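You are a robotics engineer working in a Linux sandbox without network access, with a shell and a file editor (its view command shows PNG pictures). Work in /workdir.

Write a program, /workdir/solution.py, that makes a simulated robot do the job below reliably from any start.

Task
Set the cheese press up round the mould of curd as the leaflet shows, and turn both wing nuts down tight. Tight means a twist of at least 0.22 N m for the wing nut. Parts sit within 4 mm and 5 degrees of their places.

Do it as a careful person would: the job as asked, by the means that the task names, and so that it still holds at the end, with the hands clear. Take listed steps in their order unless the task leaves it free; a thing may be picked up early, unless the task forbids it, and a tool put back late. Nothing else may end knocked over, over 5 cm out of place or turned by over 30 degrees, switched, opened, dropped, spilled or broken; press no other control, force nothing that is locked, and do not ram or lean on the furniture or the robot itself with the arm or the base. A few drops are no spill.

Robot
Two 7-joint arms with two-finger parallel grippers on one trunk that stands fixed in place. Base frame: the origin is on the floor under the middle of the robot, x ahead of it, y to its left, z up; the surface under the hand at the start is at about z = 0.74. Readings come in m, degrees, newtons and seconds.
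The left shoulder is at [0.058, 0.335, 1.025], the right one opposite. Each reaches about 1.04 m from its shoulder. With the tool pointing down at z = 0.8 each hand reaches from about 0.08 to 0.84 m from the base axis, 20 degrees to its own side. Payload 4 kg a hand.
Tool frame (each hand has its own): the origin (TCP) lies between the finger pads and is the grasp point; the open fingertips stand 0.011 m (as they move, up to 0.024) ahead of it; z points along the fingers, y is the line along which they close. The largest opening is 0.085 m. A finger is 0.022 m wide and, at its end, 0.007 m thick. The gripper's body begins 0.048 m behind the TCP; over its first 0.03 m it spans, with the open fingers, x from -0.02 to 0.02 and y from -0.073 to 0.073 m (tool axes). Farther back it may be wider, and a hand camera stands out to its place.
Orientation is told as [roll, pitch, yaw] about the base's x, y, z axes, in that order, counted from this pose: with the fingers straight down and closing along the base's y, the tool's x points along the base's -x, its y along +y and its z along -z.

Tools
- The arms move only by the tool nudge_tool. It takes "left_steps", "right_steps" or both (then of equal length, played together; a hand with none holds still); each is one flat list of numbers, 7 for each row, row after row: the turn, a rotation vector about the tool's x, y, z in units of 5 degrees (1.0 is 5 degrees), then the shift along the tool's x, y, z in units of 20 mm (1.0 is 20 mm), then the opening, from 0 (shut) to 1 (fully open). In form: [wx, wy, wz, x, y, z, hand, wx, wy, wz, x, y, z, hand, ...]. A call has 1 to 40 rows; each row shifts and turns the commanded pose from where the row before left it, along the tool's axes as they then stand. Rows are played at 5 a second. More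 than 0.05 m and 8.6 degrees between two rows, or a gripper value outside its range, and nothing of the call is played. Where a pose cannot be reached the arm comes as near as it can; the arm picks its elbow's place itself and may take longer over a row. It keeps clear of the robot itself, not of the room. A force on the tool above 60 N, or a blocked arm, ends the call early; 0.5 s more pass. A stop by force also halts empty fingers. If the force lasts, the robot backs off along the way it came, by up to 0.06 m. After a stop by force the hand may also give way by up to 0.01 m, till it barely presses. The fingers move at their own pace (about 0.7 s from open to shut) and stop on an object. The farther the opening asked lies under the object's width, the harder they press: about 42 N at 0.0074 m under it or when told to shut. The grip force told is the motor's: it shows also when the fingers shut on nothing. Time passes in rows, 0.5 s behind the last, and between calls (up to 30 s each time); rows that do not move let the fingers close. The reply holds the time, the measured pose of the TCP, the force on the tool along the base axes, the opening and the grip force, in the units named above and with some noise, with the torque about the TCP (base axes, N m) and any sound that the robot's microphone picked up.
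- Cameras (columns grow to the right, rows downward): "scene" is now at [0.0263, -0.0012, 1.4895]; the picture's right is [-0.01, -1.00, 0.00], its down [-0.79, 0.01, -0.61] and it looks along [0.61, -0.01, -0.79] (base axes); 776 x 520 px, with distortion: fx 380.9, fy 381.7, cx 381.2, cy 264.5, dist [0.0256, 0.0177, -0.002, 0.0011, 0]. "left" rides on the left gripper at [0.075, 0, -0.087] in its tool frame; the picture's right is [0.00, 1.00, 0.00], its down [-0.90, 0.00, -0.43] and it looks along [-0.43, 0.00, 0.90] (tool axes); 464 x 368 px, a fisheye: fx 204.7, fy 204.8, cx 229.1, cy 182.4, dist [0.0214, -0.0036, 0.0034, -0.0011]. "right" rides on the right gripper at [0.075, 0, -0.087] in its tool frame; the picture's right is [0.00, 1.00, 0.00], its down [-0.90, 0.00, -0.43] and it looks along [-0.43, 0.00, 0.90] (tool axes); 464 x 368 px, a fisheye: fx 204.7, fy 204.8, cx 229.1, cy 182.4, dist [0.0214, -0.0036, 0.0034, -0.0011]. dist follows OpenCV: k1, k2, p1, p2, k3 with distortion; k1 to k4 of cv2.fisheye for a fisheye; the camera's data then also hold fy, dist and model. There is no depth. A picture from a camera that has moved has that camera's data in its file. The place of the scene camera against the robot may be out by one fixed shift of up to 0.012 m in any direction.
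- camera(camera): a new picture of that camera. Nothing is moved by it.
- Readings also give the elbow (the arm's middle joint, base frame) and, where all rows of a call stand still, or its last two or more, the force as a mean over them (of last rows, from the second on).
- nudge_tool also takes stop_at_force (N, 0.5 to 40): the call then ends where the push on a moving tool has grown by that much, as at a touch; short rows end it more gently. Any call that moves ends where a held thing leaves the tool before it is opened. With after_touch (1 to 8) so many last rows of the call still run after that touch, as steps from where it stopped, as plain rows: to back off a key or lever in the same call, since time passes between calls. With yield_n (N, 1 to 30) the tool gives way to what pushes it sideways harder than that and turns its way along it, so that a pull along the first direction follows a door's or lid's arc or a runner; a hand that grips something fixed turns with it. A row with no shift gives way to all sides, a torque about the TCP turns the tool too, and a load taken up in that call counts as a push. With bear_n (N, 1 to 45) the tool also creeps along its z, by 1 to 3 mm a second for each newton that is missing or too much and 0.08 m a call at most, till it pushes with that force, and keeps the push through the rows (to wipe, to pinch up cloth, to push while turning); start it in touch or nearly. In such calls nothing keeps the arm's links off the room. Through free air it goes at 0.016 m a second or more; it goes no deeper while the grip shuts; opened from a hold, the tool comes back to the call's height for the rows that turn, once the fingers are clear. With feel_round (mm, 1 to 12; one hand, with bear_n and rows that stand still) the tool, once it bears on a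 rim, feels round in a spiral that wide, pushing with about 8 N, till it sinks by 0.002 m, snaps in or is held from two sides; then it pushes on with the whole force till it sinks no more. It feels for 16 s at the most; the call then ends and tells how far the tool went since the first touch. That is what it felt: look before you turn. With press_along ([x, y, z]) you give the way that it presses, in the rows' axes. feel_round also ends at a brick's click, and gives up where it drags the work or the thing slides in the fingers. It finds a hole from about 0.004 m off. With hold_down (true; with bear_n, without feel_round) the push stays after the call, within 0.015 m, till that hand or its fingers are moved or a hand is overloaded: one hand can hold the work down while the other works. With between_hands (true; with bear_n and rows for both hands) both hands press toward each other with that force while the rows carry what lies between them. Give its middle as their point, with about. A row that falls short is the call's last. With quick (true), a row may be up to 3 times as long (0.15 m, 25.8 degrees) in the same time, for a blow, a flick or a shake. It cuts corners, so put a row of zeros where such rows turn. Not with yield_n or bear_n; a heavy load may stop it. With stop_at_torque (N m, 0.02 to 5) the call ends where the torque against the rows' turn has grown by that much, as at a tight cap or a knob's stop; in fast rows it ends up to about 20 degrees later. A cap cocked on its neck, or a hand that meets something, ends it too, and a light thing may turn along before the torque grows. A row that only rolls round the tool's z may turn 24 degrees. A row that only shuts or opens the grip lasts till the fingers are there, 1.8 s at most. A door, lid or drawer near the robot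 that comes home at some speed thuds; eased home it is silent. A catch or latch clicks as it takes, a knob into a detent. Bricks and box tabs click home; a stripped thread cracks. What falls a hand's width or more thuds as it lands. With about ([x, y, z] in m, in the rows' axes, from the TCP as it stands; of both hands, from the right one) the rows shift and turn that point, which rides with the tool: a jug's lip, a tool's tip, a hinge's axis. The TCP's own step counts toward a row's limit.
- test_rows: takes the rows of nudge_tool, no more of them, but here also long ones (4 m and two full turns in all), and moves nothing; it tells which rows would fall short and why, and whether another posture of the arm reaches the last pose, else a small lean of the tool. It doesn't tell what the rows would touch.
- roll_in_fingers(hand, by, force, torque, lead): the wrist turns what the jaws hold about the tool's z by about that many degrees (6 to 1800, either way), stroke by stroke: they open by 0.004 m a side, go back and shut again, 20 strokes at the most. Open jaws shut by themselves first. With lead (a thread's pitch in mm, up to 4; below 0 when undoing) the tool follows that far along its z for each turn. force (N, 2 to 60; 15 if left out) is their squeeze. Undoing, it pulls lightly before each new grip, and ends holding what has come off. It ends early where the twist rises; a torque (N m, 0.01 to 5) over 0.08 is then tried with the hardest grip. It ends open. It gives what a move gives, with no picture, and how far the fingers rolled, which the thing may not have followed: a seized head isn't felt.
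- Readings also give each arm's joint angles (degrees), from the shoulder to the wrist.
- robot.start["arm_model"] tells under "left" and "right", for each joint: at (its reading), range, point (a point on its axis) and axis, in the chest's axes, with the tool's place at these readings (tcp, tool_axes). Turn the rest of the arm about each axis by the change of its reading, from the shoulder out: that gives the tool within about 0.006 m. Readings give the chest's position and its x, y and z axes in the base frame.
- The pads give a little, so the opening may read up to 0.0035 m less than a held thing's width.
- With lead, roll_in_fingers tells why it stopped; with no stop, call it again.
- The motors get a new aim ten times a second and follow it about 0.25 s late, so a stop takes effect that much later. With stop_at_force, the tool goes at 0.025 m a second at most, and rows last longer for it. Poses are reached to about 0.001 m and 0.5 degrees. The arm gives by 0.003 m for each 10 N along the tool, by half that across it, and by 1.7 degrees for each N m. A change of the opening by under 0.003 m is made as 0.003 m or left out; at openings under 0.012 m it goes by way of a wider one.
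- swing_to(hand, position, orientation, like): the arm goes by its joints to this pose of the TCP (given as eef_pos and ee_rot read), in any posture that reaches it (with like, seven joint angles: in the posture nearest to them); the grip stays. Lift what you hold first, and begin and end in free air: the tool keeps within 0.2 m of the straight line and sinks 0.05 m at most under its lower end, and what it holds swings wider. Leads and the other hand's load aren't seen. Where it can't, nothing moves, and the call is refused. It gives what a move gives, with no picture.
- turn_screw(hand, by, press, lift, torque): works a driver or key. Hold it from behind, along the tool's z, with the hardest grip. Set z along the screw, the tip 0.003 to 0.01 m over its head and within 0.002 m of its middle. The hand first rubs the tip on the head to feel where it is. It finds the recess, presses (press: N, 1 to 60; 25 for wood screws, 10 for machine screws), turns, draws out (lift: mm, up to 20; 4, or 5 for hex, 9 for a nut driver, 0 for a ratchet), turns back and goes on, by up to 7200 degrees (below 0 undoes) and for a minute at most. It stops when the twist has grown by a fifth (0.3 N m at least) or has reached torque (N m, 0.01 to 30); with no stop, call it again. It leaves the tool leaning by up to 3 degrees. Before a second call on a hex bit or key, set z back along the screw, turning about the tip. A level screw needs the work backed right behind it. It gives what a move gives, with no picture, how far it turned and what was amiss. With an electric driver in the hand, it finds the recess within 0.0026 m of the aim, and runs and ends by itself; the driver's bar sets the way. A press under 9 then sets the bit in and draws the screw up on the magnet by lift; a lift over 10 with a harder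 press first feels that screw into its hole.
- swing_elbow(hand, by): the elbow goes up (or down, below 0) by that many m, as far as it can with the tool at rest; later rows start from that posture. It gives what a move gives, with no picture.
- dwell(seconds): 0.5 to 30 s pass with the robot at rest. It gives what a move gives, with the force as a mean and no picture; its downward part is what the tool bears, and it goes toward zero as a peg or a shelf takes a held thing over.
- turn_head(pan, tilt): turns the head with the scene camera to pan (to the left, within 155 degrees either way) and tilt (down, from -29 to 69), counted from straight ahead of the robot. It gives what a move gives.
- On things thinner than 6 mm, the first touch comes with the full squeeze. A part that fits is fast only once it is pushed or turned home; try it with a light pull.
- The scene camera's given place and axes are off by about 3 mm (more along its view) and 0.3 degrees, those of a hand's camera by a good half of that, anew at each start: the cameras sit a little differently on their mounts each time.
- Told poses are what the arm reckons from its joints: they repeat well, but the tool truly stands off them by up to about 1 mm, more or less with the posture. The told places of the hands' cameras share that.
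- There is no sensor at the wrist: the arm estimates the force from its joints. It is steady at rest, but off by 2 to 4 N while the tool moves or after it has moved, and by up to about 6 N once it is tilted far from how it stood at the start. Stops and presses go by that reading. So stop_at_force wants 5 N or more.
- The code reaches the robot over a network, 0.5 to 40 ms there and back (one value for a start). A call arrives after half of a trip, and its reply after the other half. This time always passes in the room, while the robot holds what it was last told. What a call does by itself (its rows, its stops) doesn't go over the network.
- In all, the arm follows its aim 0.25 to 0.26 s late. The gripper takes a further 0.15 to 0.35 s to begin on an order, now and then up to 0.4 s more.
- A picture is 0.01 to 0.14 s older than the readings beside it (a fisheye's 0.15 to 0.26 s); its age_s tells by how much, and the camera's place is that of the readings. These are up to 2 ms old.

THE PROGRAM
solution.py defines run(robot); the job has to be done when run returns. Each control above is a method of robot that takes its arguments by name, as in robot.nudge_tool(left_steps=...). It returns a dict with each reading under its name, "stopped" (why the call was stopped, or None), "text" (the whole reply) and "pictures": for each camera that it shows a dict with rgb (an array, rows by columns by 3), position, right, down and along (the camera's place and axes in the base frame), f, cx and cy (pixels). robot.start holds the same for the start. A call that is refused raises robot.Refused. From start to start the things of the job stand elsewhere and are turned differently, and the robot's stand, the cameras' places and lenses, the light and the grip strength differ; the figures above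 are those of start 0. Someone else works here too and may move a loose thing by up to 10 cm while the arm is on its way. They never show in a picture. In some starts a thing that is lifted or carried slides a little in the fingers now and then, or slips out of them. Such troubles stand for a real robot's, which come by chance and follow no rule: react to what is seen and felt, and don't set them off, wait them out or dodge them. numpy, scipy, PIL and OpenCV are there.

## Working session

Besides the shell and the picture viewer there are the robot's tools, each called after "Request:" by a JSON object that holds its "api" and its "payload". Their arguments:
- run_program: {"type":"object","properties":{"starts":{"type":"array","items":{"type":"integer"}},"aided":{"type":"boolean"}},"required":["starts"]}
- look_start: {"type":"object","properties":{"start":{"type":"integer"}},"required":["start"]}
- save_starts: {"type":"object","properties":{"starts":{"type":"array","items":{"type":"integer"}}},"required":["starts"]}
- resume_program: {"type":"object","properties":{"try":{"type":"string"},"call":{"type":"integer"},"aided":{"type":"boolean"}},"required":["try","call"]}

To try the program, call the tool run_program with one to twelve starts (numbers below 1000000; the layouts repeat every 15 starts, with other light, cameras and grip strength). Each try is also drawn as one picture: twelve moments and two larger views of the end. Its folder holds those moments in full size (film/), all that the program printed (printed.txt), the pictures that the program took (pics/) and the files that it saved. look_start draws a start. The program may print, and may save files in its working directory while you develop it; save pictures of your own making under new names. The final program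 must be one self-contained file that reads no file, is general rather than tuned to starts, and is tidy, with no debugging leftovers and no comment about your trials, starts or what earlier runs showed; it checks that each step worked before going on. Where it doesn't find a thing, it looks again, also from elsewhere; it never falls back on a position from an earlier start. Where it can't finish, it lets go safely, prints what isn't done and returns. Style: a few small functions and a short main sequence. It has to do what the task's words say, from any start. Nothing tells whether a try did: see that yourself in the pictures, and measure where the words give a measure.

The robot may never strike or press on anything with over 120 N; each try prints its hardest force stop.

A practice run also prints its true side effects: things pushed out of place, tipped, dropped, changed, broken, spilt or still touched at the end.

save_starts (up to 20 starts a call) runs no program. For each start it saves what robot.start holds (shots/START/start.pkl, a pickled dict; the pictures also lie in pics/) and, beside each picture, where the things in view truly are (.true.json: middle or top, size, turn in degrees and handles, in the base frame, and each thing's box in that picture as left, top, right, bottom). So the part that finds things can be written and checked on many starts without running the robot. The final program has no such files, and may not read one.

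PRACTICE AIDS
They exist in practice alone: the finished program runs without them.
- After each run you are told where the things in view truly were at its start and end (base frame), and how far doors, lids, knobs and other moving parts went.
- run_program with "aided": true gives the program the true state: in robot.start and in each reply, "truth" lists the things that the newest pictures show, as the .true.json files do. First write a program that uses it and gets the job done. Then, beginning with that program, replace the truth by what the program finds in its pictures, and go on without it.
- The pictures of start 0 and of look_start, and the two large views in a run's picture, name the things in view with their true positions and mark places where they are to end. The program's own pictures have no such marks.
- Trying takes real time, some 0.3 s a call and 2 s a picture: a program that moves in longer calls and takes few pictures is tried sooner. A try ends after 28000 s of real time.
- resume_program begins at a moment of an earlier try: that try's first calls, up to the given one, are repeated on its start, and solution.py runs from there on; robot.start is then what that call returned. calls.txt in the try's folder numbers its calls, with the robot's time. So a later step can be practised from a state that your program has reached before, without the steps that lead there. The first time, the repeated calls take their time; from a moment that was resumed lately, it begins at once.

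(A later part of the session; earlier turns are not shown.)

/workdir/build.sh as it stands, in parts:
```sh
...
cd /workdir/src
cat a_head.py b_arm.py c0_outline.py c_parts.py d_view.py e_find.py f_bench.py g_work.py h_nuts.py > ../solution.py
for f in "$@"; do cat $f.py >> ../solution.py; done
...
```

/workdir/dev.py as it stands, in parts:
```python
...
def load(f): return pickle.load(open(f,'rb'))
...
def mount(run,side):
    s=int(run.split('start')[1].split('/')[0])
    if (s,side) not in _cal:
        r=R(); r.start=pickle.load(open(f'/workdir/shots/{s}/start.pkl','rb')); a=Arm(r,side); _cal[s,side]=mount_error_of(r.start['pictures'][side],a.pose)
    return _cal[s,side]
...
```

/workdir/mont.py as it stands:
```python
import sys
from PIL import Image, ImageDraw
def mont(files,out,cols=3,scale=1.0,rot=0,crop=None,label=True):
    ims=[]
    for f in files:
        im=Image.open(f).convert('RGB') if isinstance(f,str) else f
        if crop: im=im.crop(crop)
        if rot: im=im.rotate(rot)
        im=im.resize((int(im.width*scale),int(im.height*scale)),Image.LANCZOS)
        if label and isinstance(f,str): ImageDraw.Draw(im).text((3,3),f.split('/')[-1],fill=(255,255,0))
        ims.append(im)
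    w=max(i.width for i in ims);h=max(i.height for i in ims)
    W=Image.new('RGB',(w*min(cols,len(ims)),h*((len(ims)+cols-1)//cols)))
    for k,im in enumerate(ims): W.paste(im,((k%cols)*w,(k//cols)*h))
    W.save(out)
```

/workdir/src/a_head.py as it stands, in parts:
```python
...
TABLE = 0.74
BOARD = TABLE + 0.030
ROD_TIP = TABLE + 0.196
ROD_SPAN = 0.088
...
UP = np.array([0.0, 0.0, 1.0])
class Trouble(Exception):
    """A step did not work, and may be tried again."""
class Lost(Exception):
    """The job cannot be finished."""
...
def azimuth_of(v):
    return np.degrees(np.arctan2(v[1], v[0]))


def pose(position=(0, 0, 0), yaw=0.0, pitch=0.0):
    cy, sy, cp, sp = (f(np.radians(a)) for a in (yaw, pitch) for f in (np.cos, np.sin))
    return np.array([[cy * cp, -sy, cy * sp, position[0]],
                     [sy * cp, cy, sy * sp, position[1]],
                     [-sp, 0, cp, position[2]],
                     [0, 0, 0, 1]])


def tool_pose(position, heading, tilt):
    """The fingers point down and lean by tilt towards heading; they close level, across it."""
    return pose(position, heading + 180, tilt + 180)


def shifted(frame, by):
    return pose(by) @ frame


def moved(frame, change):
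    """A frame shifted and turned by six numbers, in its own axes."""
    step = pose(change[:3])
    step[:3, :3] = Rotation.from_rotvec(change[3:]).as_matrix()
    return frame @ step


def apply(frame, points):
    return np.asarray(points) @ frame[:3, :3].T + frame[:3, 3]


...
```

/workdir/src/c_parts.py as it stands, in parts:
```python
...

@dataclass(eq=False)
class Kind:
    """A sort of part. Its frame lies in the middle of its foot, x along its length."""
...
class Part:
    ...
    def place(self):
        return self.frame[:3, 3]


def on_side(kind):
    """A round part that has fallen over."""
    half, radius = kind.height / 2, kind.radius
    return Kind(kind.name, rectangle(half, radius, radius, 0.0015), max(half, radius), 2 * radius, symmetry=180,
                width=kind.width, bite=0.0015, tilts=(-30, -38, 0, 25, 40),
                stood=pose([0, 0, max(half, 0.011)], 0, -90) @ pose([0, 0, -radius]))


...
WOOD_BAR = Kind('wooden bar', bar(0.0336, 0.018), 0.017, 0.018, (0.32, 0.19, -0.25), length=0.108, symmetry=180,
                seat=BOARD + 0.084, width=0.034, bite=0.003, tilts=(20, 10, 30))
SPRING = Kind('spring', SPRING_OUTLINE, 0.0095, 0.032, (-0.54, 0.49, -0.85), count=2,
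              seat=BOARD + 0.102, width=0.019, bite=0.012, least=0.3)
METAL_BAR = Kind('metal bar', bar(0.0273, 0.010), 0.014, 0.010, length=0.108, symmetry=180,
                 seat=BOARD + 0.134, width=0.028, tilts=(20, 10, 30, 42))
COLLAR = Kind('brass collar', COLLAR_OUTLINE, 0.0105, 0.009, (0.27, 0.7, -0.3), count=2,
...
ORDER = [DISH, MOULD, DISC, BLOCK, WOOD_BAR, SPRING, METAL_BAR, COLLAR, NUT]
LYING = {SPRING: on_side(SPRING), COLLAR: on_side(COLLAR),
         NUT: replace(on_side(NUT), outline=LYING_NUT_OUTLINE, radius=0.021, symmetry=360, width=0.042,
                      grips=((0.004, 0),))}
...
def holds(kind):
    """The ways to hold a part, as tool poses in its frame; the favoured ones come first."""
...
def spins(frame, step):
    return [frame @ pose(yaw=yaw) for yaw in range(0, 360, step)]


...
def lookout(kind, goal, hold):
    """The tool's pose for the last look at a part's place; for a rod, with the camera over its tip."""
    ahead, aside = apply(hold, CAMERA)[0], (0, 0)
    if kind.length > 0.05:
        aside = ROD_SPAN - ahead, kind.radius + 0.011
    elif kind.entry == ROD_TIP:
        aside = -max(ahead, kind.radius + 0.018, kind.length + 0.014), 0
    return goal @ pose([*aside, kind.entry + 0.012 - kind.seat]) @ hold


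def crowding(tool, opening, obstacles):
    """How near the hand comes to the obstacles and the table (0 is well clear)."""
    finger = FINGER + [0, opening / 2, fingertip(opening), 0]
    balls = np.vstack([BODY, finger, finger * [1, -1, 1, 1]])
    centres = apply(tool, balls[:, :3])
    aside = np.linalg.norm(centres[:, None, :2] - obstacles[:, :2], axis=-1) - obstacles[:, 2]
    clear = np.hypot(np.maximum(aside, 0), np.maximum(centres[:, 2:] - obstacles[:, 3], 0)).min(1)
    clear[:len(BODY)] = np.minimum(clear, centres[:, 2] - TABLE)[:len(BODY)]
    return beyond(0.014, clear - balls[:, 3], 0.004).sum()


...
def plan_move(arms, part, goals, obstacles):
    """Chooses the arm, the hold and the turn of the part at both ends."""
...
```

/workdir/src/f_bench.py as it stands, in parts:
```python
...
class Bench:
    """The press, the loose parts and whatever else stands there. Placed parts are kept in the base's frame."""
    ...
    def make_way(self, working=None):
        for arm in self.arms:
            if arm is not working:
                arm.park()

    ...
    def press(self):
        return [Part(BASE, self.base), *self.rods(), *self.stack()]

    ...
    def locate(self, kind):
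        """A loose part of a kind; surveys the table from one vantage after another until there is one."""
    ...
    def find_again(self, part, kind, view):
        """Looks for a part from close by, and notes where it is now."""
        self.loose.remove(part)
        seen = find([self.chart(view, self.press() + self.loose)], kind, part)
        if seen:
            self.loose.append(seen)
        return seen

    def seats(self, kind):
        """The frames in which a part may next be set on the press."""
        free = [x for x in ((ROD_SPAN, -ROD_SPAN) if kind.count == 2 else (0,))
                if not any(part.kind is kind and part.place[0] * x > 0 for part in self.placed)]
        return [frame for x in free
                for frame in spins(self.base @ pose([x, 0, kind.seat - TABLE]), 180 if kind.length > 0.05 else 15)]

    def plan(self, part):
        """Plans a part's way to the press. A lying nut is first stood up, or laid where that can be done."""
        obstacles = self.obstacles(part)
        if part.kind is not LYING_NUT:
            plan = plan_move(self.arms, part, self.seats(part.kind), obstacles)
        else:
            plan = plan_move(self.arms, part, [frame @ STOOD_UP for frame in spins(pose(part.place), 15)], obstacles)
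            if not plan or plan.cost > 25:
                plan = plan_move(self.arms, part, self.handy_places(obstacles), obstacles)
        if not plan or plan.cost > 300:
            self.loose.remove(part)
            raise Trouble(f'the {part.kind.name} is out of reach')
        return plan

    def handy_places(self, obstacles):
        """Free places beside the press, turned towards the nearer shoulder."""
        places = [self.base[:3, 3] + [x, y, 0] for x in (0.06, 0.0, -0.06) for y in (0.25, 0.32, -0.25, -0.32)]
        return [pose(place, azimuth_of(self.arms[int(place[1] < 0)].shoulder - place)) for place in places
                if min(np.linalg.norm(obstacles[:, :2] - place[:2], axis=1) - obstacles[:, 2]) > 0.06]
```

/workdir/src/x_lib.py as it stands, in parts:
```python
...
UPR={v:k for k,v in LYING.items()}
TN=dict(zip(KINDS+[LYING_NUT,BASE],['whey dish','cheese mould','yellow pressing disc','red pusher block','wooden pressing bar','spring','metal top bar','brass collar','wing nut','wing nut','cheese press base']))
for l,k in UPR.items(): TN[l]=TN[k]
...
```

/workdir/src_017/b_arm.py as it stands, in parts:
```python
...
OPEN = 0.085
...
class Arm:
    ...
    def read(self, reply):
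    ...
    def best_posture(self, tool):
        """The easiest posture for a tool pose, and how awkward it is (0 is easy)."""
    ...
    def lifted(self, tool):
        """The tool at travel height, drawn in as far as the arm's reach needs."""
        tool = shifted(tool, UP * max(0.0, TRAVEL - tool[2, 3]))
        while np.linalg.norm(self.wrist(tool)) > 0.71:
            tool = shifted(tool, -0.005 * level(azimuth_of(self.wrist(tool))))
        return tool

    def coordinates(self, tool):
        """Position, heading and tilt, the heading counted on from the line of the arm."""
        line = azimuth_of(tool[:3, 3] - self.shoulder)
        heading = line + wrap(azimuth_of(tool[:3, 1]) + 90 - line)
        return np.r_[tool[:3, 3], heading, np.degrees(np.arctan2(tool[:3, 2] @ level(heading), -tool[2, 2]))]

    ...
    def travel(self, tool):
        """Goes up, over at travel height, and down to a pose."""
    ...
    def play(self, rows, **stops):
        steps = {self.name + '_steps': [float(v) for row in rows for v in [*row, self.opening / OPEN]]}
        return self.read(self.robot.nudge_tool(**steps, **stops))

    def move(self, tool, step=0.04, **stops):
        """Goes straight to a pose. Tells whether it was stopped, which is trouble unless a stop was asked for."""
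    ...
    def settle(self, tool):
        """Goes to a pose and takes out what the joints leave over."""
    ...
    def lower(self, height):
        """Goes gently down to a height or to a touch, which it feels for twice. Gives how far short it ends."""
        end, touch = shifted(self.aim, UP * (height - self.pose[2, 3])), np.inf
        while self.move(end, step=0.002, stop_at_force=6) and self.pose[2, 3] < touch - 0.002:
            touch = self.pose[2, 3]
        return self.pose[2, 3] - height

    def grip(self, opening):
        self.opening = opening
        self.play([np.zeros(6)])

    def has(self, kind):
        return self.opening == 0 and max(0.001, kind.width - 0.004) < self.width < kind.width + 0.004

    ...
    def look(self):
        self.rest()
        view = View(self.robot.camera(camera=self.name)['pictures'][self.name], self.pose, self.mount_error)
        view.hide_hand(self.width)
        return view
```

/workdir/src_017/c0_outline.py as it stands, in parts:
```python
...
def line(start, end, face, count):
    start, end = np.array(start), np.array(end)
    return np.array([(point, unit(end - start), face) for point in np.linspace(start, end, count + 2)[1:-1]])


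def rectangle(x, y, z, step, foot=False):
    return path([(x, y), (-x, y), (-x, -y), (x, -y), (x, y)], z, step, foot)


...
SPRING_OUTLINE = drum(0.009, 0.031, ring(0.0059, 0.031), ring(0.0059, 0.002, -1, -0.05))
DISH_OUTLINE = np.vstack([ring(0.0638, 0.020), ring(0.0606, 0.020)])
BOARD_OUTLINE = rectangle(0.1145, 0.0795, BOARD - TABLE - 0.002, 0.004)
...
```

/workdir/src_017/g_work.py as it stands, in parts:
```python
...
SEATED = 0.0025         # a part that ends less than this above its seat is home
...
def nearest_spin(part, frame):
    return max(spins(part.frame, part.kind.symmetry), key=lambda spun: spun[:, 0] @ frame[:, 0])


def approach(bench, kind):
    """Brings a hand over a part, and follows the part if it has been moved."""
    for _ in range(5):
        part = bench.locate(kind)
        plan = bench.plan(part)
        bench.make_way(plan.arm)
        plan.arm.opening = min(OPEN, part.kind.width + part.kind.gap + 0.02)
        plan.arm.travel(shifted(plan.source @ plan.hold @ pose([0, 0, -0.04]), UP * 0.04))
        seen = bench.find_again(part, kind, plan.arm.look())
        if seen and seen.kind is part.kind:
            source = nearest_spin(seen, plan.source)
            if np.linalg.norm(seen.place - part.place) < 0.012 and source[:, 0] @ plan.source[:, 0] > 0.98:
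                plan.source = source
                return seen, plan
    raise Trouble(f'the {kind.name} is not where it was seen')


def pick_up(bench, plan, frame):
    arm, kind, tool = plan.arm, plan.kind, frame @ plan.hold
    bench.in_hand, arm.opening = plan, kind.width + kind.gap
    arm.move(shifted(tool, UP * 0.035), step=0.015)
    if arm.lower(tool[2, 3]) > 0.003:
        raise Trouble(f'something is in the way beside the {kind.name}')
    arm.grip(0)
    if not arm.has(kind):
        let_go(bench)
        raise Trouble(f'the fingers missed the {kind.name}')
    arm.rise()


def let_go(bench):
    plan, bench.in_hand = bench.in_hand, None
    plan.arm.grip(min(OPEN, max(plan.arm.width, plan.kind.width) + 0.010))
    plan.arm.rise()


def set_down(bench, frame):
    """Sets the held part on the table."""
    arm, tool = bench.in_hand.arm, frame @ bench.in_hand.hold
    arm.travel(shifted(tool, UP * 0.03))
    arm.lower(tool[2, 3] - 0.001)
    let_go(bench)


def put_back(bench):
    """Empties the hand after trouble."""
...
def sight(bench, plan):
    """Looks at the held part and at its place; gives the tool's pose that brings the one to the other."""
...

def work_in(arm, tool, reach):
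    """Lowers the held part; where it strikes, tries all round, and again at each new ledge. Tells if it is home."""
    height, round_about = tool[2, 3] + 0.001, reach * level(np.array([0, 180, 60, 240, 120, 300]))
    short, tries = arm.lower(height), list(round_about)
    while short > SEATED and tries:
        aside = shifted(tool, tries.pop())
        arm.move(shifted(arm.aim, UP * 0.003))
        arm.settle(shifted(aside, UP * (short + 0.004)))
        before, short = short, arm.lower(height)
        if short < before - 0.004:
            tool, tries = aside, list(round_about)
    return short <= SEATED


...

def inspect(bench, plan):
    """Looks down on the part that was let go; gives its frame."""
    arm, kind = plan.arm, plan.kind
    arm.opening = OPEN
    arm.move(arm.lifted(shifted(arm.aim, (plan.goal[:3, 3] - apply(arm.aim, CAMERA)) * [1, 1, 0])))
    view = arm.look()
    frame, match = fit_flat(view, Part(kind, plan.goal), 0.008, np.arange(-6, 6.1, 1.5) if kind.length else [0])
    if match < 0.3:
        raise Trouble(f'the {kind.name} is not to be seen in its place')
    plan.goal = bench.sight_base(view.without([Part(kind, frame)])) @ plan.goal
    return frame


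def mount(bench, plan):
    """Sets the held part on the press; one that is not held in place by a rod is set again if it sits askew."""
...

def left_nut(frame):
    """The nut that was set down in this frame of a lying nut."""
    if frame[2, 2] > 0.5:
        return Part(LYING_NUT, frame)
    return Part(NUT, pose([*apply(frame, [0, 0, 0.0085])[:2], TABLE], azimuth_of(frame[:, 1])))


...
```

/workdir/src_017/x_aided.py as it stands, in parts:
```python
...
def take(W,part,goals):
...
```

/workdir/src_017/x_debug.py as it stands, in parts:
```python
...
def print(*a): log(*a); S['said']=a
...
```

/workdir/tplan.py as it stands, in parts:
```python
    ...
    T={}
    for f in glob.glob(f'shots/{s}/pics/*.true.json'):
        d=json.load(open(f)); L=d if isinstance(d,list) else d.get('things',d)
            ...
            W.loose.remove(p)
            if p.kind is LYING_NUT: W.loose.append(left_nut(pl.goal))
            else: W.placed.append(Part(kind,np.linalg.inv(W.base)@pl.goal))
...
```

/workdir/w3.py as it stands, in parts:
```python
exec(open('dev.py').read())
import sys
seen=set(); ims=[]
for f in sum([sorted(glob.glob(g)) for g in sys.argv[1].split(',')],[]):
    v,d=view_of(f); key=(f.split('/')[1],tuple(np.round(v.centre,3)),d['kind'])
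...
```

View /workdir/pics/a.png

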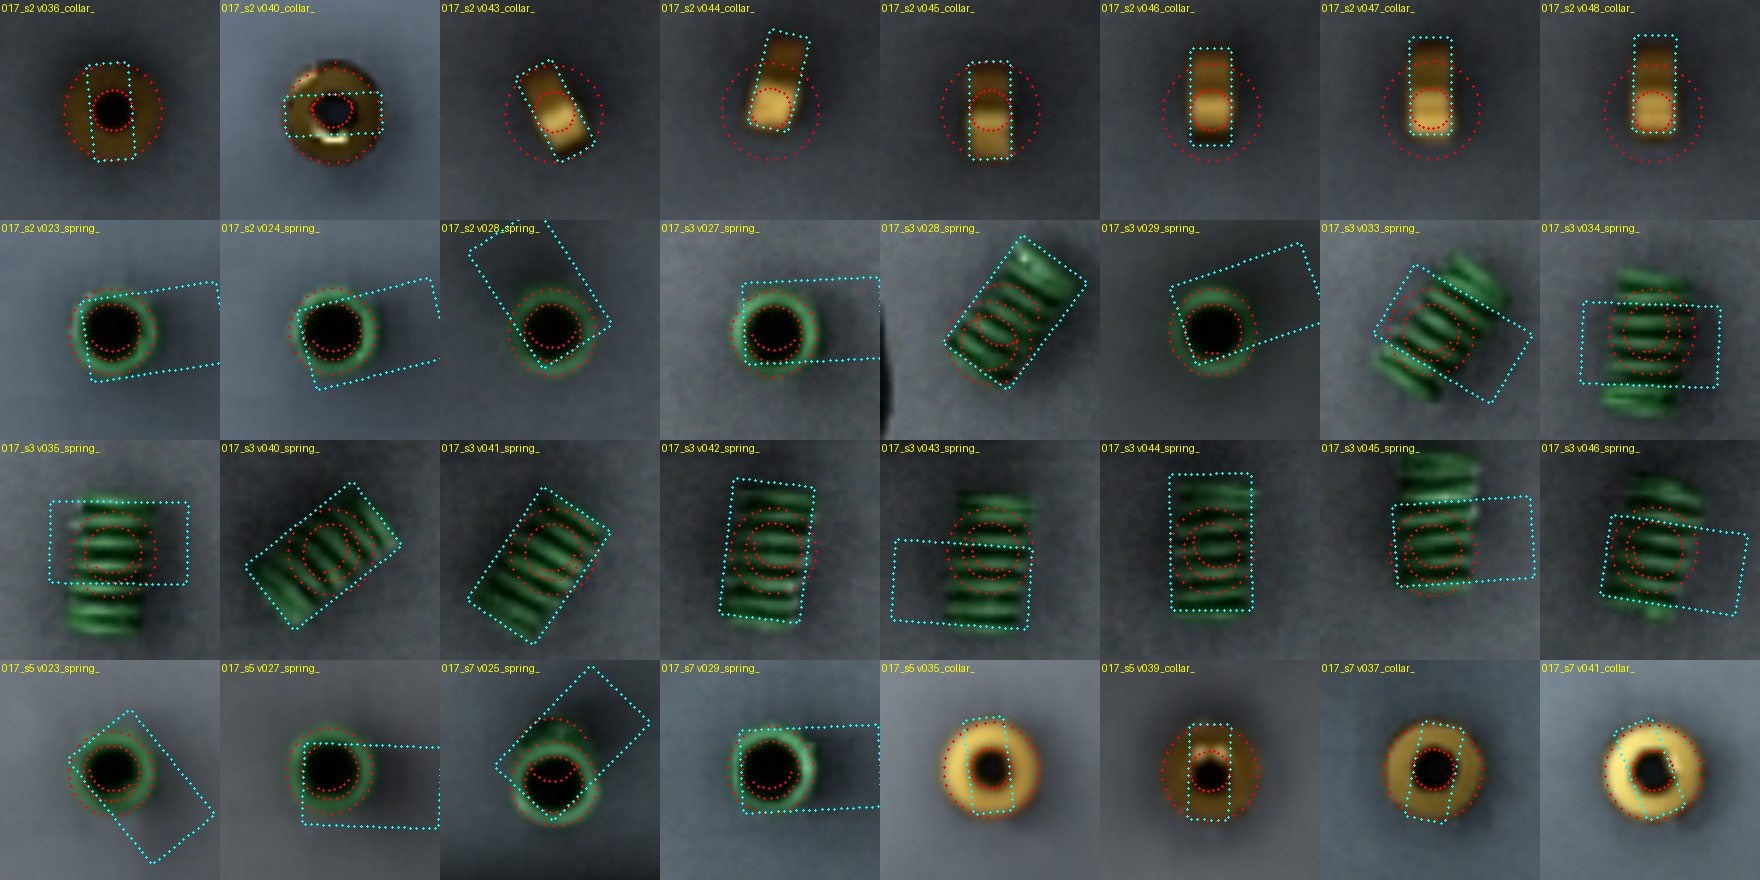

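```bash
cd /workdir; python3 - <<'E'
def sub(f,a,b,n=1):
    s=open('src/'+f).read(); assert s.count(a)>=1,(f,a); open('src/'+f,'w').write(s.replace(a,b) if n==0 else s.replace(a,b,n))
sub('c0_outline.py','''DISH_OUTLINE =''','''LYING_SPRING_OUTLINE = np.vstack([rectangle(0.016, 0.009, 0.009, 0.0015),
                                  *(line((x, -0.006, 0.017), (x, 0.006, 0.017), UP, 6) for x in np.arange(-5, 6) * 0.0027)])
DISH_OUTLINE =''')
sub('c_parts.py','SPRING: on_side(SPRING),','SPRING: replace(on_side(SPRING), outline=LYING_SPRING_OUTLINE),')
E
python3 w3.py 'runs/017_start[23]/*spring_approach*,runs/017_start[57]/*spring_approach*,runs/016*/*spring_approach*'
```

```text
017_s2 v023_spring_ spot 0.67 up 0.60 lying 0.26 truetilt 0 err [-0.5  0.5] yaw 0 10.0 
017_s2 v024_spring_ spot 0.63 up 0.60 lying 0.26 truetilt 0 err [-0.7  1.3] yaw 0 24.0 
017_s2 v028_spring_ spot 0.75 up 0.61 lying 0.25 truetilt 0 err [-0.8  2. ] yaw 0 158.0 
017_s3 v027_spring_ spot 0.69 up 0.62 lying 0.30 truetilt 0 err [-0.4  1. ] yaw 0 -116.0 
017_s3 v028_spring_ spot 0.90 up 0.39 lying 0.54 truetilt 90 err [-1.2  0.8] yaw 26 -66.0 
017_s3 v029_spring_ spot 0.74 up 0.61 lying 0.26 truetilt 0 err [1.3 3. ] yaw 0 118.0 
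017_s3 v033_spring_ spot 0.87 up 0.34 lying 0.49 truetilt 90 err [-0.7  1.3] yaw 28 -66.0 
017_s3 v034_spring_ spot 0.92 up 0.33 lying 0.49 truetilt 90 err [-1.2  0. ] yaw 56 143.0 
017_s3 v035_spring_ spot 0.90 up 0.42 lying 0.50 truetilt 90 err [1.2 1.9] yaw 54 143.0 
017_s3 v037_spring_ nothing
017_s3 v040_spring_ spot 0.85 up 0.33 lying 0.47 truetilt 90 err [-0.3  0.7] yaw 53 -36.0 
017_s3 v041_spring_ spot 0.82 up 0.35 lying 0.51 truetilt 90 err [-0.2  1. ] yaw 56 -36.0 
017_s3 v042_spring_ spot 0.84 up 0.36 lying 0.47 truetilt 90 err [ 0.4 -0.4] yaw 82 -11.0 
017_s3 v043_spring_ spot 0.85 up 0.34 lying 0.53 truetilt 90 err [-0.4 -0.7] yaw 90 173.0 
017_s3 v044_spring_ spot 0.87 up 0.36 lying 0.49 truetilt 90 err [ 0.6 -1.4] yaw 89 176.0 
017_s3 v045_spring_ spot 0.85 up 0.36 lying 0.50 truetilt 90 err [-0.2  0.6] yaw 87 178.0 
017_s3 v046_spring_ spot 0.85 up 0.37 lying 0.48 truetilt 90 err [ 0.7 -0.7] yaw 93 178.0 
017_s5 v023_spring_ spot 0.73 up 0.58 lying 0.23 truetilt 0 err [-0.6  1.3] yaw 0 -144.0 
017_s5 v027_spring_ spot 0.72 up 0.62 lying 0.27 truetilt 0 err [-1.1  0.2] yaw 0 29.0 
017_s7 v025_spring_ spot 0.71 up 0.60 lying 0.31 truetilt 0 err [0.3 0.6] yaw 0 94.0 
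017_s7 v029_spring_ spot 0.70 up 0.66 lying 0.32 truetilt 0 err [-1.4  1.7] yaw 0 -14.0 
016_s0 v023_spring_ spot 0.68 up 0.60 lying 0.24 truetilt 0 err [0.9 0.7] yaw 0 60.0 
016_s0 v028_spring_ spot 0.73 up 0.62 lying 0.25 truetilt 0 err [-1.7 -0.2] yaw 0 33.0 
016_s1 v116_spring_ spot 0.68 up 0.61 lying 0.27 truetilt 0 err [-0.3  1.1] yaw 0 96.0 
016_s1 v120_spring_ spot 0.72 up 0.70 lying 0.28 truetilt 0 err [0.2 0.5] yaw 0 172.0 
016_s1 v121_spring_ spot 0.66 up 0.55 lying 0.37 truetilt 0 err [0.4 0.7] yaw 0 172.0 
016_s1 v122_spring_ spot 0.71 up 0.63 lying 0.29 truetilt 0 err [0.5 1.4] yaw 0 172.0 
016_s12 v023_spring_ spot 0.69 up 0.65 lying 0.27 truetilt 0 err [-0.1  0.2] yaw 0 139.0 
016_s12 v027_spring_ spot 0.63 up 0.61 lying 0.24 truetilt 0 err [-1.9  1.4] yaw 0 47.0 
016_s3 v031_spring_ spot 0.72 up 0.60 lying 0.25 truetilt 0 err [-0.1  0.9] yaw 0 -116.0 
016_s3 v035_spring_ spot 0.72 up 0.60 lying 0.22 truetilt 0 err [1.8 2.5] yaw 0 118.0 
```

View /workdir/pics/a.png

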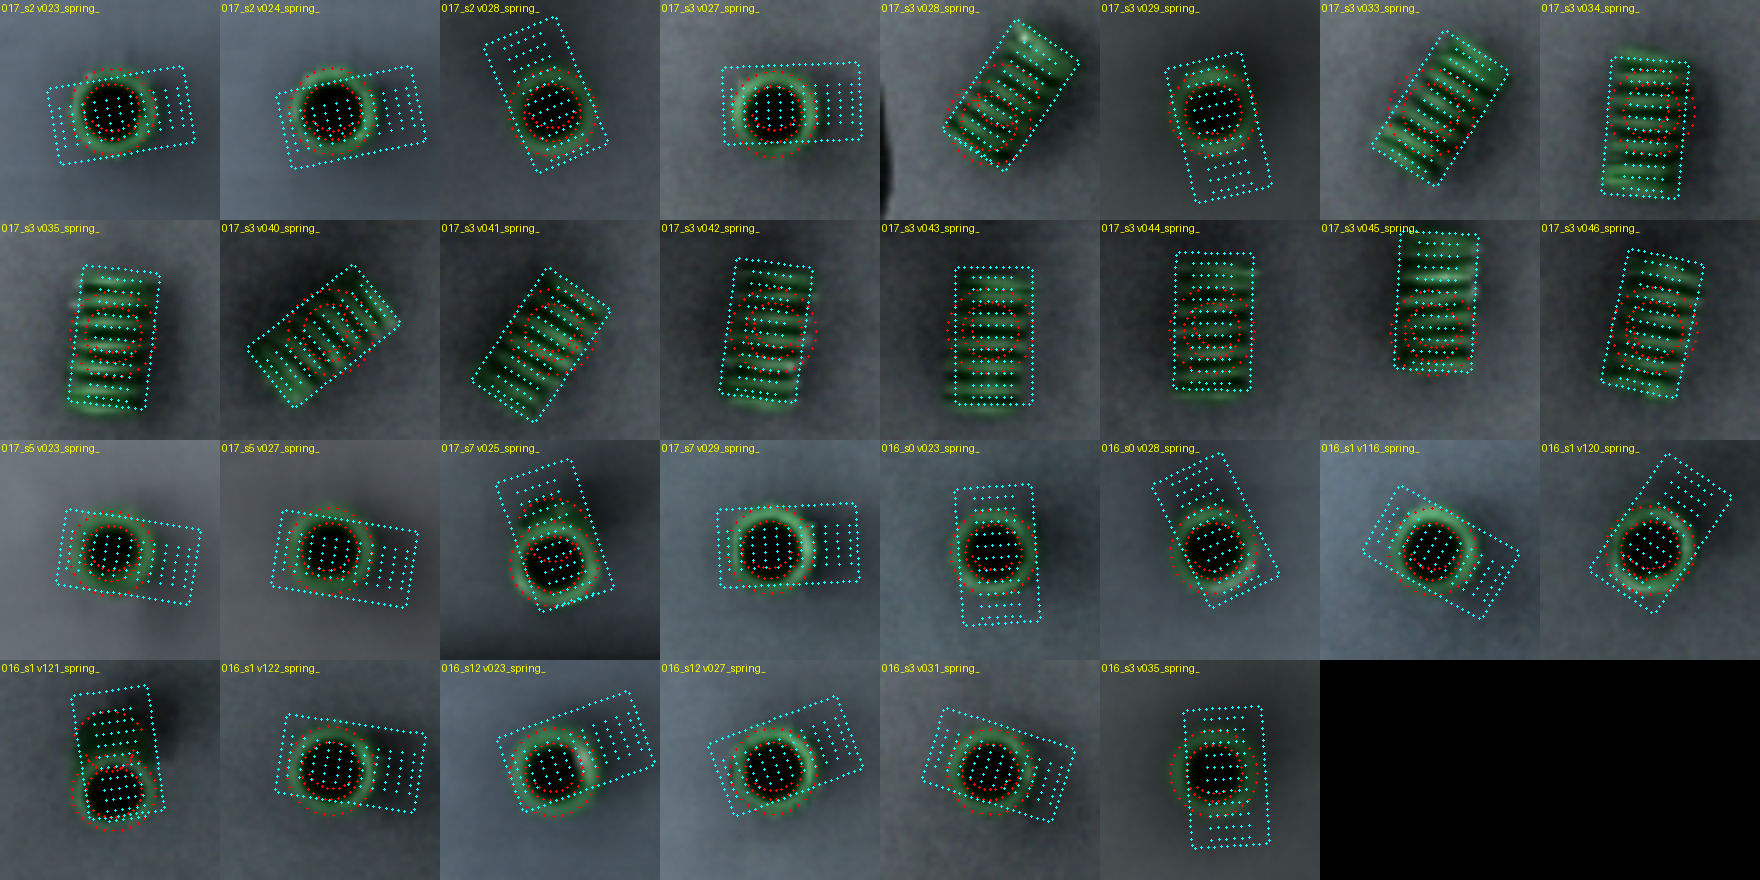

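```bash
cd /workdir; python3 - <<'E'
def sub(f,a,b,n=1):
    s=open('src/'+f).read(); assert s.count(a)>=1,(f,a); open('src/'+f,'w').write(s.replace(a,b) if n==0 else s.replace(a,b,n))
def between(f,a,b,new):
    s=open('src/'+f).read(); i=s.index(a); j=s.index(b,i) if b else len(s); open('src/'+f,'w').write(s[:i]+new+s[j:])
sub('c_parts.py','''def crowding(''','''def hover(tool):
    """From where the hand's camera sees what the tool is about to take."""
    return shifted(tool @ pose([0, 0, -0.04]), UP * 0.04)


def crowding(''')
sub('c_parts.py','''@dataclass
class Plan:''','''def overlook(arms, place, obstacles):
    """The arm and its tool's pose for a look straight down on a place."""
    choices = [(arm, hover(tool_pose(place + UP * 0.02, heading, 25))) for arm in arms for heading in range(0, 360, 30)]
    return min(choices, key=lambda c: crowding(c[1], OPEN, obstacles) + c[0].best_posture(c[1])[1])


@dataclass
class Plan:''')
between('f_bench.py','''    def plan(self, part):''','''        if not plan or plan.cost > 300''','''    def plan(self, part):
        """Plans a part's way to the press. One on its side is first stood up, or laid where that can be done."""
        obstacles, stood = self.obstacles(part), part.kind.stood
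        if stood is None:
            plan = plan_move(self.arms, part, self.seats(part.kind), obstacles)
        else:
            plan = plan_move(self.arms, part, [frame @ stood for frame in spins(pose(part.place), 15)], obstacles)
            if not plan or plan.cost > 25:
                plan = plan_move(self.arms, part, self.handy_places(obstacles), obstacles)
''')
between('g_work.py','def approach(','def pick_up(','''def look_closely(bench, part, kind, arm, tool):
    """Gives the part as seen from a pose near it, unless it has been moved."""
    bench.make_way(arm)
    arm.opening = min(OPEN, part.kind.width + part.kind.gap + 0.02)
    arm.travel(tool)
    seen = bench.find_again(part, kind, arm.look())
    return seen if seen and np.linalg.norm(seen.place - part.place) < 0.012 else None


def approach(bench, kind):
    """Brings a hand over a part, and follows the part if it has been moved. Gives it with a plan for it."""
    for _ in range(6):
        part = bench.locate(kind)
        if part.kind is kind:
            plan = bench.plan(part)
            seen = look_closely(bench, part, kind, plan.arm, hover(plan.source @ plan.hold))
            if seen and seen.kind is kind and nearest_spin(seen, plan.source)[:, 0] @ plan.source[:, 0] > 0.98:
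                return seen, replace(plan, source=nearest_spin(seen, plan.source))
        else:
            seen = look_closely(bench, part, kind, *overlook(bench.arms, part.place, bench.obstacles(part)))
            if seen and seen.kind is not kind:
                plan = bench.plan(seen)
                bench.make_way(plan.arm)
                plan.arm.travel(shifted(plan.source @ plan.hold, UP * 0.06))
                return seen, plan
    raise Trouble(f'the {kind.name} is not where it was seen')


''')
between('g_work.py','def work_in(','def inspect(','''def work_in(arm, height, feel):
    """Lowers the held part; where it strikes, may feel round for the rod. Tells whether it is home."""
    short = arm.lower(height)
    for _ in range(4 * feel):
        if short > SEATED:
            arm.feel_round()
            short = arm.lower(height)
    return short <= SEATED


def insert(bench, plan):
    """Brings the held part into its place and lets go of it."""
    arm, kind = plan.arm, plan.kind
    depth = kind.entry - kind.seat
    arm.travel(arm.lifted(lookout(kind, plan.goal, plan.hold)))
    tool = sight(bench, plan)
    for _ in range(4):
        arm.move(lookout(kind, plan.goal, np.linalg.inv(plan.goal) @ tool), step=0.015)
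        tool = sight(bench, plan)
        arm.move(shifted(tool, UP * (depth + 0.012)), step=0.015)
        arm.settle(shifted(tool, UP * (depth + 0.005)))
        if work_in(arm, tool[2, 3] + 0.001, feel=kind.entry == ROD_TIP) and arm.has(kind):
            return let_go(bench)
        arm.move(shifted(arm.aim, UP * (tool[2, 3] + depth + 0.012 - arm.aim[2, 3])), step=0.004)
    raise Trouble(f'the {kind.name} does not go into its place')


''')
between('g_work.py','def left_nut(',None,'''def left_standing(kind, frame):
    """The part that was held on its side and has been set down in this frame."""
    if frame[2, 2] > 0.5:
        return Part(LYING[kind], frame)
    return Part(kind, pose([*apply(frame, UP * kind.radius)[:2], TABLE], azimuth_of(frame[:, 1])))


def install(bench, kind):
    """Fetches one part of a kind and sets it in its place on the press."""
    for _ in range(14):
        try:
            put_back(bench)
            part, plan = approach(bench, kind)
            pick_up(bench, plan, plan.source)
            bench.loose.remove(part)
            if part.kind is kind:
                return mount(bench, plan)
            set_down(bench, plan.goal)
            bench.loose.append(left_standing(kind, plan.goal))
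        except Trouble as trouble:
            print(f'Trying again: {trouble}.')
    raise Lost(f'the {kind.name} could not be set in its place')
''')
sub('b_arm.py','''    def grip(self''','''    def feel_round(self):
        """Bears down lightly and feels round in a small spiral, until what is held sinks."""
        self.play(np.zeros((2, 6)), bear_n=9, feel_round=3, press_along=(-self.pose[2, :3]).tolist())
        self.aim = self.pose

    def grip(self''')
E
sed -i 's/if p.kind is LYING_NUT: W.loose.append(left_nut(pl.goal))/if p.kind is LYING_NUT: W.loose.append(left_standing(kind,pl.goal))/' tplan.py; python3 tplan.py
```

```text
0 2 [0.61 0.  ] -90 ish l0/15 | uld r0/15 | isc l1/25 | ock r0/25 | bar r0/20 | ing r0/25 | ing l0/25 | bar r4/20 | lar r0/25 | lar l0/25 | nutL r4/-30 | nut r1/10 | nutL l4/-38 | nut l0/20 [('r', 0), ('l', 0)]
1 2 [0.61 0.  ] -90 ish l0/15 | uld r0/15 | isc l0/25 | ock r0/25 | bar l1/20 | ing r0/25 | ing l0/25 | bar r1/20 | lar r0/25 | lar l0/25 | nutL r3/-30 | nut r0/10 | nutL l4/-30 | nut l0/20 [('r', 0), ('l', 0)]
2 2 [ 0.61 -0.05] -90 ish l0/15 | uld r0/15 | isc l0/25 | ock r0/25 | bar r0/20 | ing r0/25 | ing l0/25 | bar l1/20 | lar r0/25 | lar l1/25 | nutL r2/52 | nut r0/10 | nutL l1/-38 | nut l0/20 [('r', 0), ('l', 0)]
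3 2 [0.61 0.  ] -90 ish l0/15 | uld r0/15 | isc l0/25 | ock r0/25 | bar l1/20 | ing r0/25 | ing l0/25 | bar r1/20 | lar r0/25 | lar l0/25 | nutL l23/40 | nutL l9/-30 | nut l1/20 | nutL l7/-0 | nutL l9/-30 | nut l1/20 [('r', 0), ('l', 0)]
4 2 [ 0.61 -0.05] -90 ish l0/15 | uld r0/15 | isc l0/25 | ock r0/25 | bar r0/20 | ing r0/25 | ing l0/25 | bar r0/20 | lar r0/25 | lar r0/25 | nutL r10/-30 | nut r0/20 | nutL l5/-38 | nut l0/20 [('r', 0), ('l', 0)]
5 2 [ 0.71 -0.05] -90 ish l0/15 | uld r0/15 | isc l0/25 | ock r0/25 | bar r6/20 | ing r0/25 | ing l0/25 | bar r1/20 | lar r0/25 | lar l0/25 | nutL r10/-0 | nutL r5/-30 | nut r0/10 | nutL r27/25 | nutL r5/-38 | nut r0/20 [('r', 3), ('l', 6)]
6 2 [ 0.51 -0.05] -90 ish l0/15 | uld r0/15 | isc l1/25 | ock r0/25 | bar r0/20 | ing r0/25 | ing l0/25 | bar r4/20 | lar l0/25 | lar r0/25 | nutL r4/-38 | nut r2/10 | nutL l16/-30 | nut l2/10 [('l', 0), ('l', 0)]
7 2 [ 0.56 -0.1 ] -90 ish l0/15 | uld r0/15 | isc l1/25 | ock r1/12 | bar r1/20 | ing r0/25 | ing l0/12 | bar r0/20 | lar r0/25 | lar l0/25 | nutL r7/-30 | nut r1/20 | nutL l2/-38 | nut l0/10 [('r', 0), ('l', 0)]
8 2 [ 0.56 -0.1 ] -90 ish l0/15 | uld r0/15 | isc l0/25 | ock r0/12 | bar r0/20 | ing r1/12 | ing l0/25 | bar r1/20 | lar r0/25 | lar l0/25 | nutL r1/52 | nut r0/20 | nutL l4/-38 | nut l1/20 [('r', 0), ('l', 0)]
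9 2 [0.66 0.1 ] -90 ish l0/15 | uld r0/28 | isc l0/25 | ock r0/25 | bar l1/10 | ing r0/25 | ing l0/25 | bar l0/20 | lar l0/25 | lar l0/25 | nutL r3/-38 | nut r0/20 | nutL l16/-30 | nut l1/20 [('l', 3), ('l', 0)]
10 2 [ 0.61 -0.05] -90 ish l0/15 | uld r0/15 | isc l0/25 | ock r0/25 | bar l1/20 | ing r0/25 | ing l0/25 | bar l0/20 | lar r0/25 | lar r0/25 | nutL r3/52 | nut r3/10 | nutL l4/-38 | nut l1/20 [('r', 0), ('l', 0)]
11 2 [0.56 0.  ] -90 ish l0/15 | uld r0/15 | isc l0/12 | ock l0/25 | bar r0/20 | ing r0/25 | ing l1/25 | bar r1/20 | lar r0/12 | lar l0/25 | nutL r4/-38 | nut r1/20 | nutL l5/-30 | nut l2/10 [('l', 0), ('l', 0)]
12 2 [0.71 0.05] -90 ish l0/15 | uld r0/15 | isc l0/25 | ock r0/25 | bar r16/30 | ing l0/25 | ing l0/25 | bar r3/42 | lar r0/25 | lar l0/25 | nutL r4/-38 | nut r1/20 | nutL l3/-30 | nut l1/10 [('r', 6), ('l', 3)]
13 2 [ 0.56 -0.1 ] -90 ish l0/15 | uld r0/15 | isc l1/25 | ock r0/25 | bar r0/20 | ing r0/25 | ing l0/25 | bar r1/20 | lar r0/25 | lar l0/25 | nutL r2/52 | nut r0/10 | nutL l10/-30 | nut l1/20 [('r', 0), ('l', 0)]
14 2 [0.66 0.  ] -90 ish l0/15 | uld r0/15 | isc l0/25 | ock r0/25 | bar r0/20 | ing r0/25 | ing l0/25 | bar r0/20 | lar l0/25 | lar l0/25 | nutL r4/-38 | nut l0/20 | nutL l7/-30 | nut l0/20 [('r', 0), ('l', 0)]
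```

```bash
cd /workdir; cat > w4.py <<'E'
exec(open('dev.py').read())
import json,sys
s=int(sys.argv[1]); KIND=eval(sys.argv[2])
T={}
for f in glob.glob(f'shots/{s}/pics/*.true.json'):
    d=json.load(open(f)); L=d if isinstance(d,list) else d.get('things',d)
    for t in L: T[(t['name'],tuple(t['centre']))]=t
T=list(T.values())
if s==5: T.append(dict(name='cheese press base',centre=[.71,-.05,0],yaw=-90))
class R: start=pickle.load(open(f'shots/{s}/start.pkl','rb'))
W=Bench(R); b=[t for t in T if t['name']=='cheese press base'][0]; W.base=pose([*b['centre'][:2],TABLE],b['yaw']); W.loose=[p for p in map(to_part,T) if p]
for k in ORDER[:ORDER.index(KIND)]:
    for p in [p for p in W.loose if p.kind is k]:
        W.loose.remove(p); W.placed.append(Part(k,np.linalg.inv(W.base)@W.seats(k)[0]))
part=[p for p in W.loose if p.kind is KIND][0]; ob=W.obstacles(part); print(part.place,azimuth_of(part.frame[:,0]))
for arm in W.arms:
    for hold,lk in holds(KIND):
        o=[]
        for frames,op in ((spins(part.frame,180),KIND.width+KIND.gap),(W.seats(KIND),KIND.width+0.008)):
            for frame in frames:
                others=ob[(np.linalg.norm(ob[:,:2]-frame[:2,3],axis=1)>0.006)&(ob[:,3]>frame[2,3]+0.002)]
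                bf=lookout(KIND,frame,hold) if frame[2,3]>BOARD else shifted(frame@hold,UP*0.03)
                o.append(f"{crowding(frame@hold,op,others):5.0f}+{arm.best_posture(frame@hold)[1]:4.0f}/{arm.best_posture(bf)[1]:4.0f}")
        print(arm.name[0],np.round(arm.coordinates(hold)[[0,4]],3),' | '.join(o))
E
python3 w4.py 12 WOOD_BAR; python3 w4.py 12 METAL_BAR; python3 w4.py 5 WOOD_BAR; ls runs/017_start12/film | head -20
```

```text
[0.504 0.222 0.74 ] -87.0
l [-0.003 20.   ]     0+   0/   0 |     0+   1/   1 |     0+   0/  50 |     0+  93/  51
l [-0.002 10.   ]     0+   0/   0 |     0+   0/   0 |     0+   2/  81 |     0+  45/  32
l [-0.006 30.   ]     0+   1/   1 |     0+   1/   1 |     4+   0/  27 |     4+ 160/  66
r [-0.003 20.   ]     0+ 166/ 172 |     0+   5/   5 |     0+ 274/ 346 |     0+   8/  31
r [-0.002 10.   ]     0+  62/  66 |     0+   5/   5 |     0+ 168/ 284 |     0+  36/  65
r [-0.006 30.   ]     0+ 324/ 330 |     0+   5/   5 |     4+ 404/ 397 |     4+   0/  10
[ 0.515 -0.052  0.74 ] -84.0
l [-0.004 20.   ]     0+   0/   0 |     0+   3/   3 |     0+   0/  45 |     0+ 123/  54
l [-0.002 10.   ]     0+   0/   0 |     0+   2/   2 |     0+   8/  74 |     0+  68/  35
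l [-0.006 30.   ]     0+   0/   0 |     0+  14/  15 |     0+   0/  23 |     0+ 193/  70
l [-0.009 42.   ]     0+   4/   3 |     0+  96/  98 |     0+   0/   6 |     0+ 292/  82
r [-0.004 20.   ]     0+   1/   1 |     0+   0/   0 |     0+ 320/ 334 |     0+  19/  34
r [-0.002 10.   ]     0+   0/   0 |     0+   0/   0 |     0+ 207/ 272 |     0+  57/  70
r [-0.006 30.   ]     0+   2/   1 |     0+   0/   0 |     0+ 451/ 384 |     0+   2/  12
r [-0.009 42.   ]     0+   2/   2 |     0+   1/   1 |     0+ 625/ 423 |     0+   0/   0
[0.514 0.222 0.74 ] 87.0
l [-0.003 20.   ]     0+   0/   0 |     0+   0/   0 |     0+   8/ 133 |     0+ 274/ 175
l [-0.002 10.   ]     0+   0/   0 |     0+   0/   0 |     0+  36/ 193 |     0+ 168/ 129
l [-0.006 30.   ]     0+   1/   1 |     0+   1/   1 |     4+   0/  85 |     4+ 404/ 215
r [-0.003 20.   ]     0+   5/   5 |     0+ 207/ 215 |     0+  93/ 161 |     0+   0/   1
r [-0.002 10.   ]     0+   5/   5 |     0+  81/  86 |     0+  45/ 129 |     0+   2/   8
r [-0.006 30.   ]     0+   5/   5 |     0+ 392/ 399 |     4+ 160/ 185 |     4+   0/   0
00_0s.png
01_48s.png
02_136s.png
03_214s.png
04_336s.png
05_617s.png
06_772s.png
07_1022s.png
08_1257s.png
09_1523s.png
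10_1995s.png
11_2102s.png
```

```bash
cd /workdir; python3 - <<'E'
def sub(f,a,b,n=1):
    s=open('src/'+f).read(); assert s.count(a)>=1,(f,a); open('src/'+f,'w').write(s.replace(a,b) if n==0 else s.replace(a,b,n))
sub('c_parts.py','aside = ROD_SPAN - ahead, kind.radius + 0.011','aside = ROD_SPAN - ahead, np.copysign(kind.radius + 0.011, -goal[0, 1])')
sub('c_parts.py','width=0.034, bite=0.003, tilts=(20, 10, 30))','width=0.034, bite=0.003, tilts=(20, 10))')
sub('c_parts.py','tilts=(20, 10, 30, 42))','tilts=(20, 10, 30))')
E
python3 tplan.py | sed 's/ish.*ock [lr][0-9]*\/[0-9]*//; s/nutL.*//'; grep -h -A3 "turn \|twist\|stroke False" runs/017_start7/log.txt | cut -c1-140 | tail -75
```

```text
0 2 [0.61 0.  ] -90  | bar r0/20 | ing r0/25 | ing l0/25 | bar r4/20 | lar r0/25 | lar l0/25 | 
1 2 [0.61 0.  ] -90  | bar l1/20 | ing r0/25 | ing l0/25 | bar r1/20 | lar r0/25 | lar l0/25 | 
2 2 [ 0.61 -0.05] -90  | bar r0/20 | ing r0/25 | ing l0/25 | bar l0/20 | lar r0/25 | lar l1/25 | 
3 2 [0.61 0.  ] -90  | bar l1/20 | ing r0/25 | ing l0/25 | bar r1/20 | lar r0/25 | lar l0/25 | 
4 2 [ 0.61 -0.05] -90  | bar r0/20 | ing r0/25 | ing l0/25 | bar r0/20 | lar r0/25 | lar r0/25 | 
5 2 [ 0.71 -0.05] -90  | bar r6/20 | ing r0/25 | ing l0/25 | bar r1/20 | lar r0/25 | lar l0/25 | 
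6 2 [ 0.51 -0.05] -90  | bar r0/20 | ing r0/25 | ing l0/25 | bar r4/20 | lar l0/25 | lar r0/25 | 
7 2 [ 0.56 -0.1 ] -90  | bar r1/20 | ing r0/25 | ing l0/12 | bar r0/20 | lar r0/25 | lar l0/25 | 
8 2 [ 0.56 -0.1 ] -90  | bar r0/20 | ing r1/12 | ing l0/25 | bar r1/20 | lar r0/25 | lar l0/25 | 
9 2 [0.66 0.1 ] -90  | bar l1/10 | ing r0/25 | ing l0/25 | bar l0/20 | lar l0/25 | lar l0/25 | 
10 2 [ 0.61 -0.05] -90  | bar l0/20 | ing r0/25 | ing l0/25 | bar l0/20 | lar r0/25 | lar r0/25 | 
11 2 [0.56 0.  ] -90  | bar r0/20 | ing r0/25 | ing l1/25 | bar r1/20 | lar r0/12 | lar l0/25 | 
12 2 [0.71 0.05] -90  | bar l1/20 | ing l0/25 | ing l0/25 | bar l1/30 | lar r0/25 | lar l0/25 | 
13 2 [ 0.56 -0.1 ] -90  | bar r0/20 | ing r0/25 | ing l0/25 | bar r1/20 | lar r0/25 | lar l0/25 | 
14 2 [0.66 0.  ] -90  | bar r0/20 | ing r0/25 | ing l0/25 | bar r0/20 | lar l0/25 | lar l0/25 | 
794 turn left lean 0
814    lower turn_nut short -0.2 F [-1.7  0.6 -1.6] w 0.0548 xy [558.1 -10.9]
820    stroke True False 219 F [-0.4  0.1  0. ] nut [0.56, -0.012, 0.94] -113.0 hand -144
831    stroke True False 219 F [ 2.4  0.4 -0.3] nut [0.56, -0.012, 0.939] 66.0 hand -144
--
928 turn right lean 0
950    lower turn_nut short -0.0 F [ 0.1 -0.8  1.2] w 0.0548 xy [ 558.2 -186.6]
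954    stroke True False 219 F [ 1.1  2.4 -1.1] nut [0.559, -0.188, 0.94] -55.0 hand -93
965    stroke True False 219 F [ 0.9  0.1 -0.4] nut [0.559, -0.188, 0.94] 126.0 hand -93
--
1066 turn right lean 0
1077    lower turn_nut short -0.3 F [0.1 1.7 2.3] w 0.0548 xy [ 558.  -186.6]
1082    stroke False False 219 F [ 2.  -1.4  0.2] nut [0.559, -0.188, 0.935] 125.0 hand -93
1108    twist 0.03 w 0.0224 nut [0.559, -0.188, 0.934] 35.0 hand 1
1114    twist 0.13 w 0.0228 nut [0.559, -0.188, 0.934] 30.0 hand -4
1119    twist 0.01 w 0.022 nut [0.559, -0.188, 0.934] 24.0 hand -9
1128    stroke False False 219 F [ 0.2  1.4 -0.4] nut [0.559, -0.188, 0.934] -55.0 hand -93
1156    stroke False False 219 F [ 0.1 -0.3  0.4] nut [0.559, -0.188, 0.933] 125.0 hand -93
1186    twist 0.05 w 0.0228 nut [0.559, -0.188, 0.933] 19.0 hand -18
1192    twist 0.04 w 0.0224 nut [0.559, -0.188, 0.933] 15.0 hand -23
1198    stroke False False 219 F [ 1.3  0.3 -0.4] nut [0.559, -0.188, 0.933] -54.0 hand -93
1215    twist 0.00 w 0.0216 nut [0.559, -0.188, 0.933] -54.0 hand 107
1221    twist 0.01 w 0.0216 nut [0.559, -0.188, 0.933] -54.0 hand 102
1238 STOP stopped in row 3 (right hand): the held thing left the tool; the commanded pose is now the measured one
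1243    twist 0.51 w 0.026 nut [0.557, -0.186, 0.932] 180.0 hand -43
1248    twist 0.59 w 0.0248 nut [0.557, -0.186, 0.932] 180.0 hand -43
1248    stroke False True 170 F [ 0.5 -2.   0.5] nut [0.557, -0.186, 0.932] 180.0 hand -43
1251 turned False 672
1251 turn left lean 0
1274    lower turn_nut short -0.1 F [-1.1  0.3  1.9] w 0.0548 xy [556.8 -10.1]
1291    stroke False False 219 F [3.4 0.3 0.6] nut [0.56, -0.009, 0.934] -110.0 hand -144
1319    stroke False False 219 F [ 2.4  2.6 -0.4] nut [0.56, -0.009, 0.933] 71.0 hand -144
1337 STOP stopped in row 3 (left hand): the held thing left the tool; the commanded pose is now the measured one
1342 STOP stopped in row 1 (left hand): the held thing left the tool; the commanded pose is now the measured one
1342    twist 0.01 w 0.024 nut [0.56, -0.009, 0.933] 61.0 hand 20
1348    twist 1.29 w 0.0248 nut [0.56, -0.009, 0.933] 60.0 hand 16
1353    twist 0.75 w 0.026 nut [0.56, -0.009, 0.933] 60.0 hand 16
1353    stroke False True 59 F [-2.7 -4.4  1.7] nut [0.56, -0.009, 0.933] 60.0 hand 16
1356 turned False 381
1356 turn right lean 0
1372    lower turn_nut short 0.7 F [-0.5  1.1  0.8] w 0.0548 xy [ 558.1 -186.2]
1383    twist 1.30 w 0.0248 nut [0.553, -0.184, 0.932] 178.0 hand -46
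1388    twist 0.18 w 0.0244 nut [0.553, -0.184, 0.932] 178.0 hand -47
1393    twist 0.45 w 0.0248 nut [0.553, -0.184, 0.932] 178.0 hand -48
1398    twist 0.34 w 0.0248 nut [0.553, -0.184, 0.932] 178.0 hand -48
1398    stroke False True 174 F [1.7 0.5 1.8] nut [0.553, -0.184, 0.932] 178.0 hand -48
1402 turned False 4
1402 The press is set up and both wing nuts are tight.
1406 cpu 35
```

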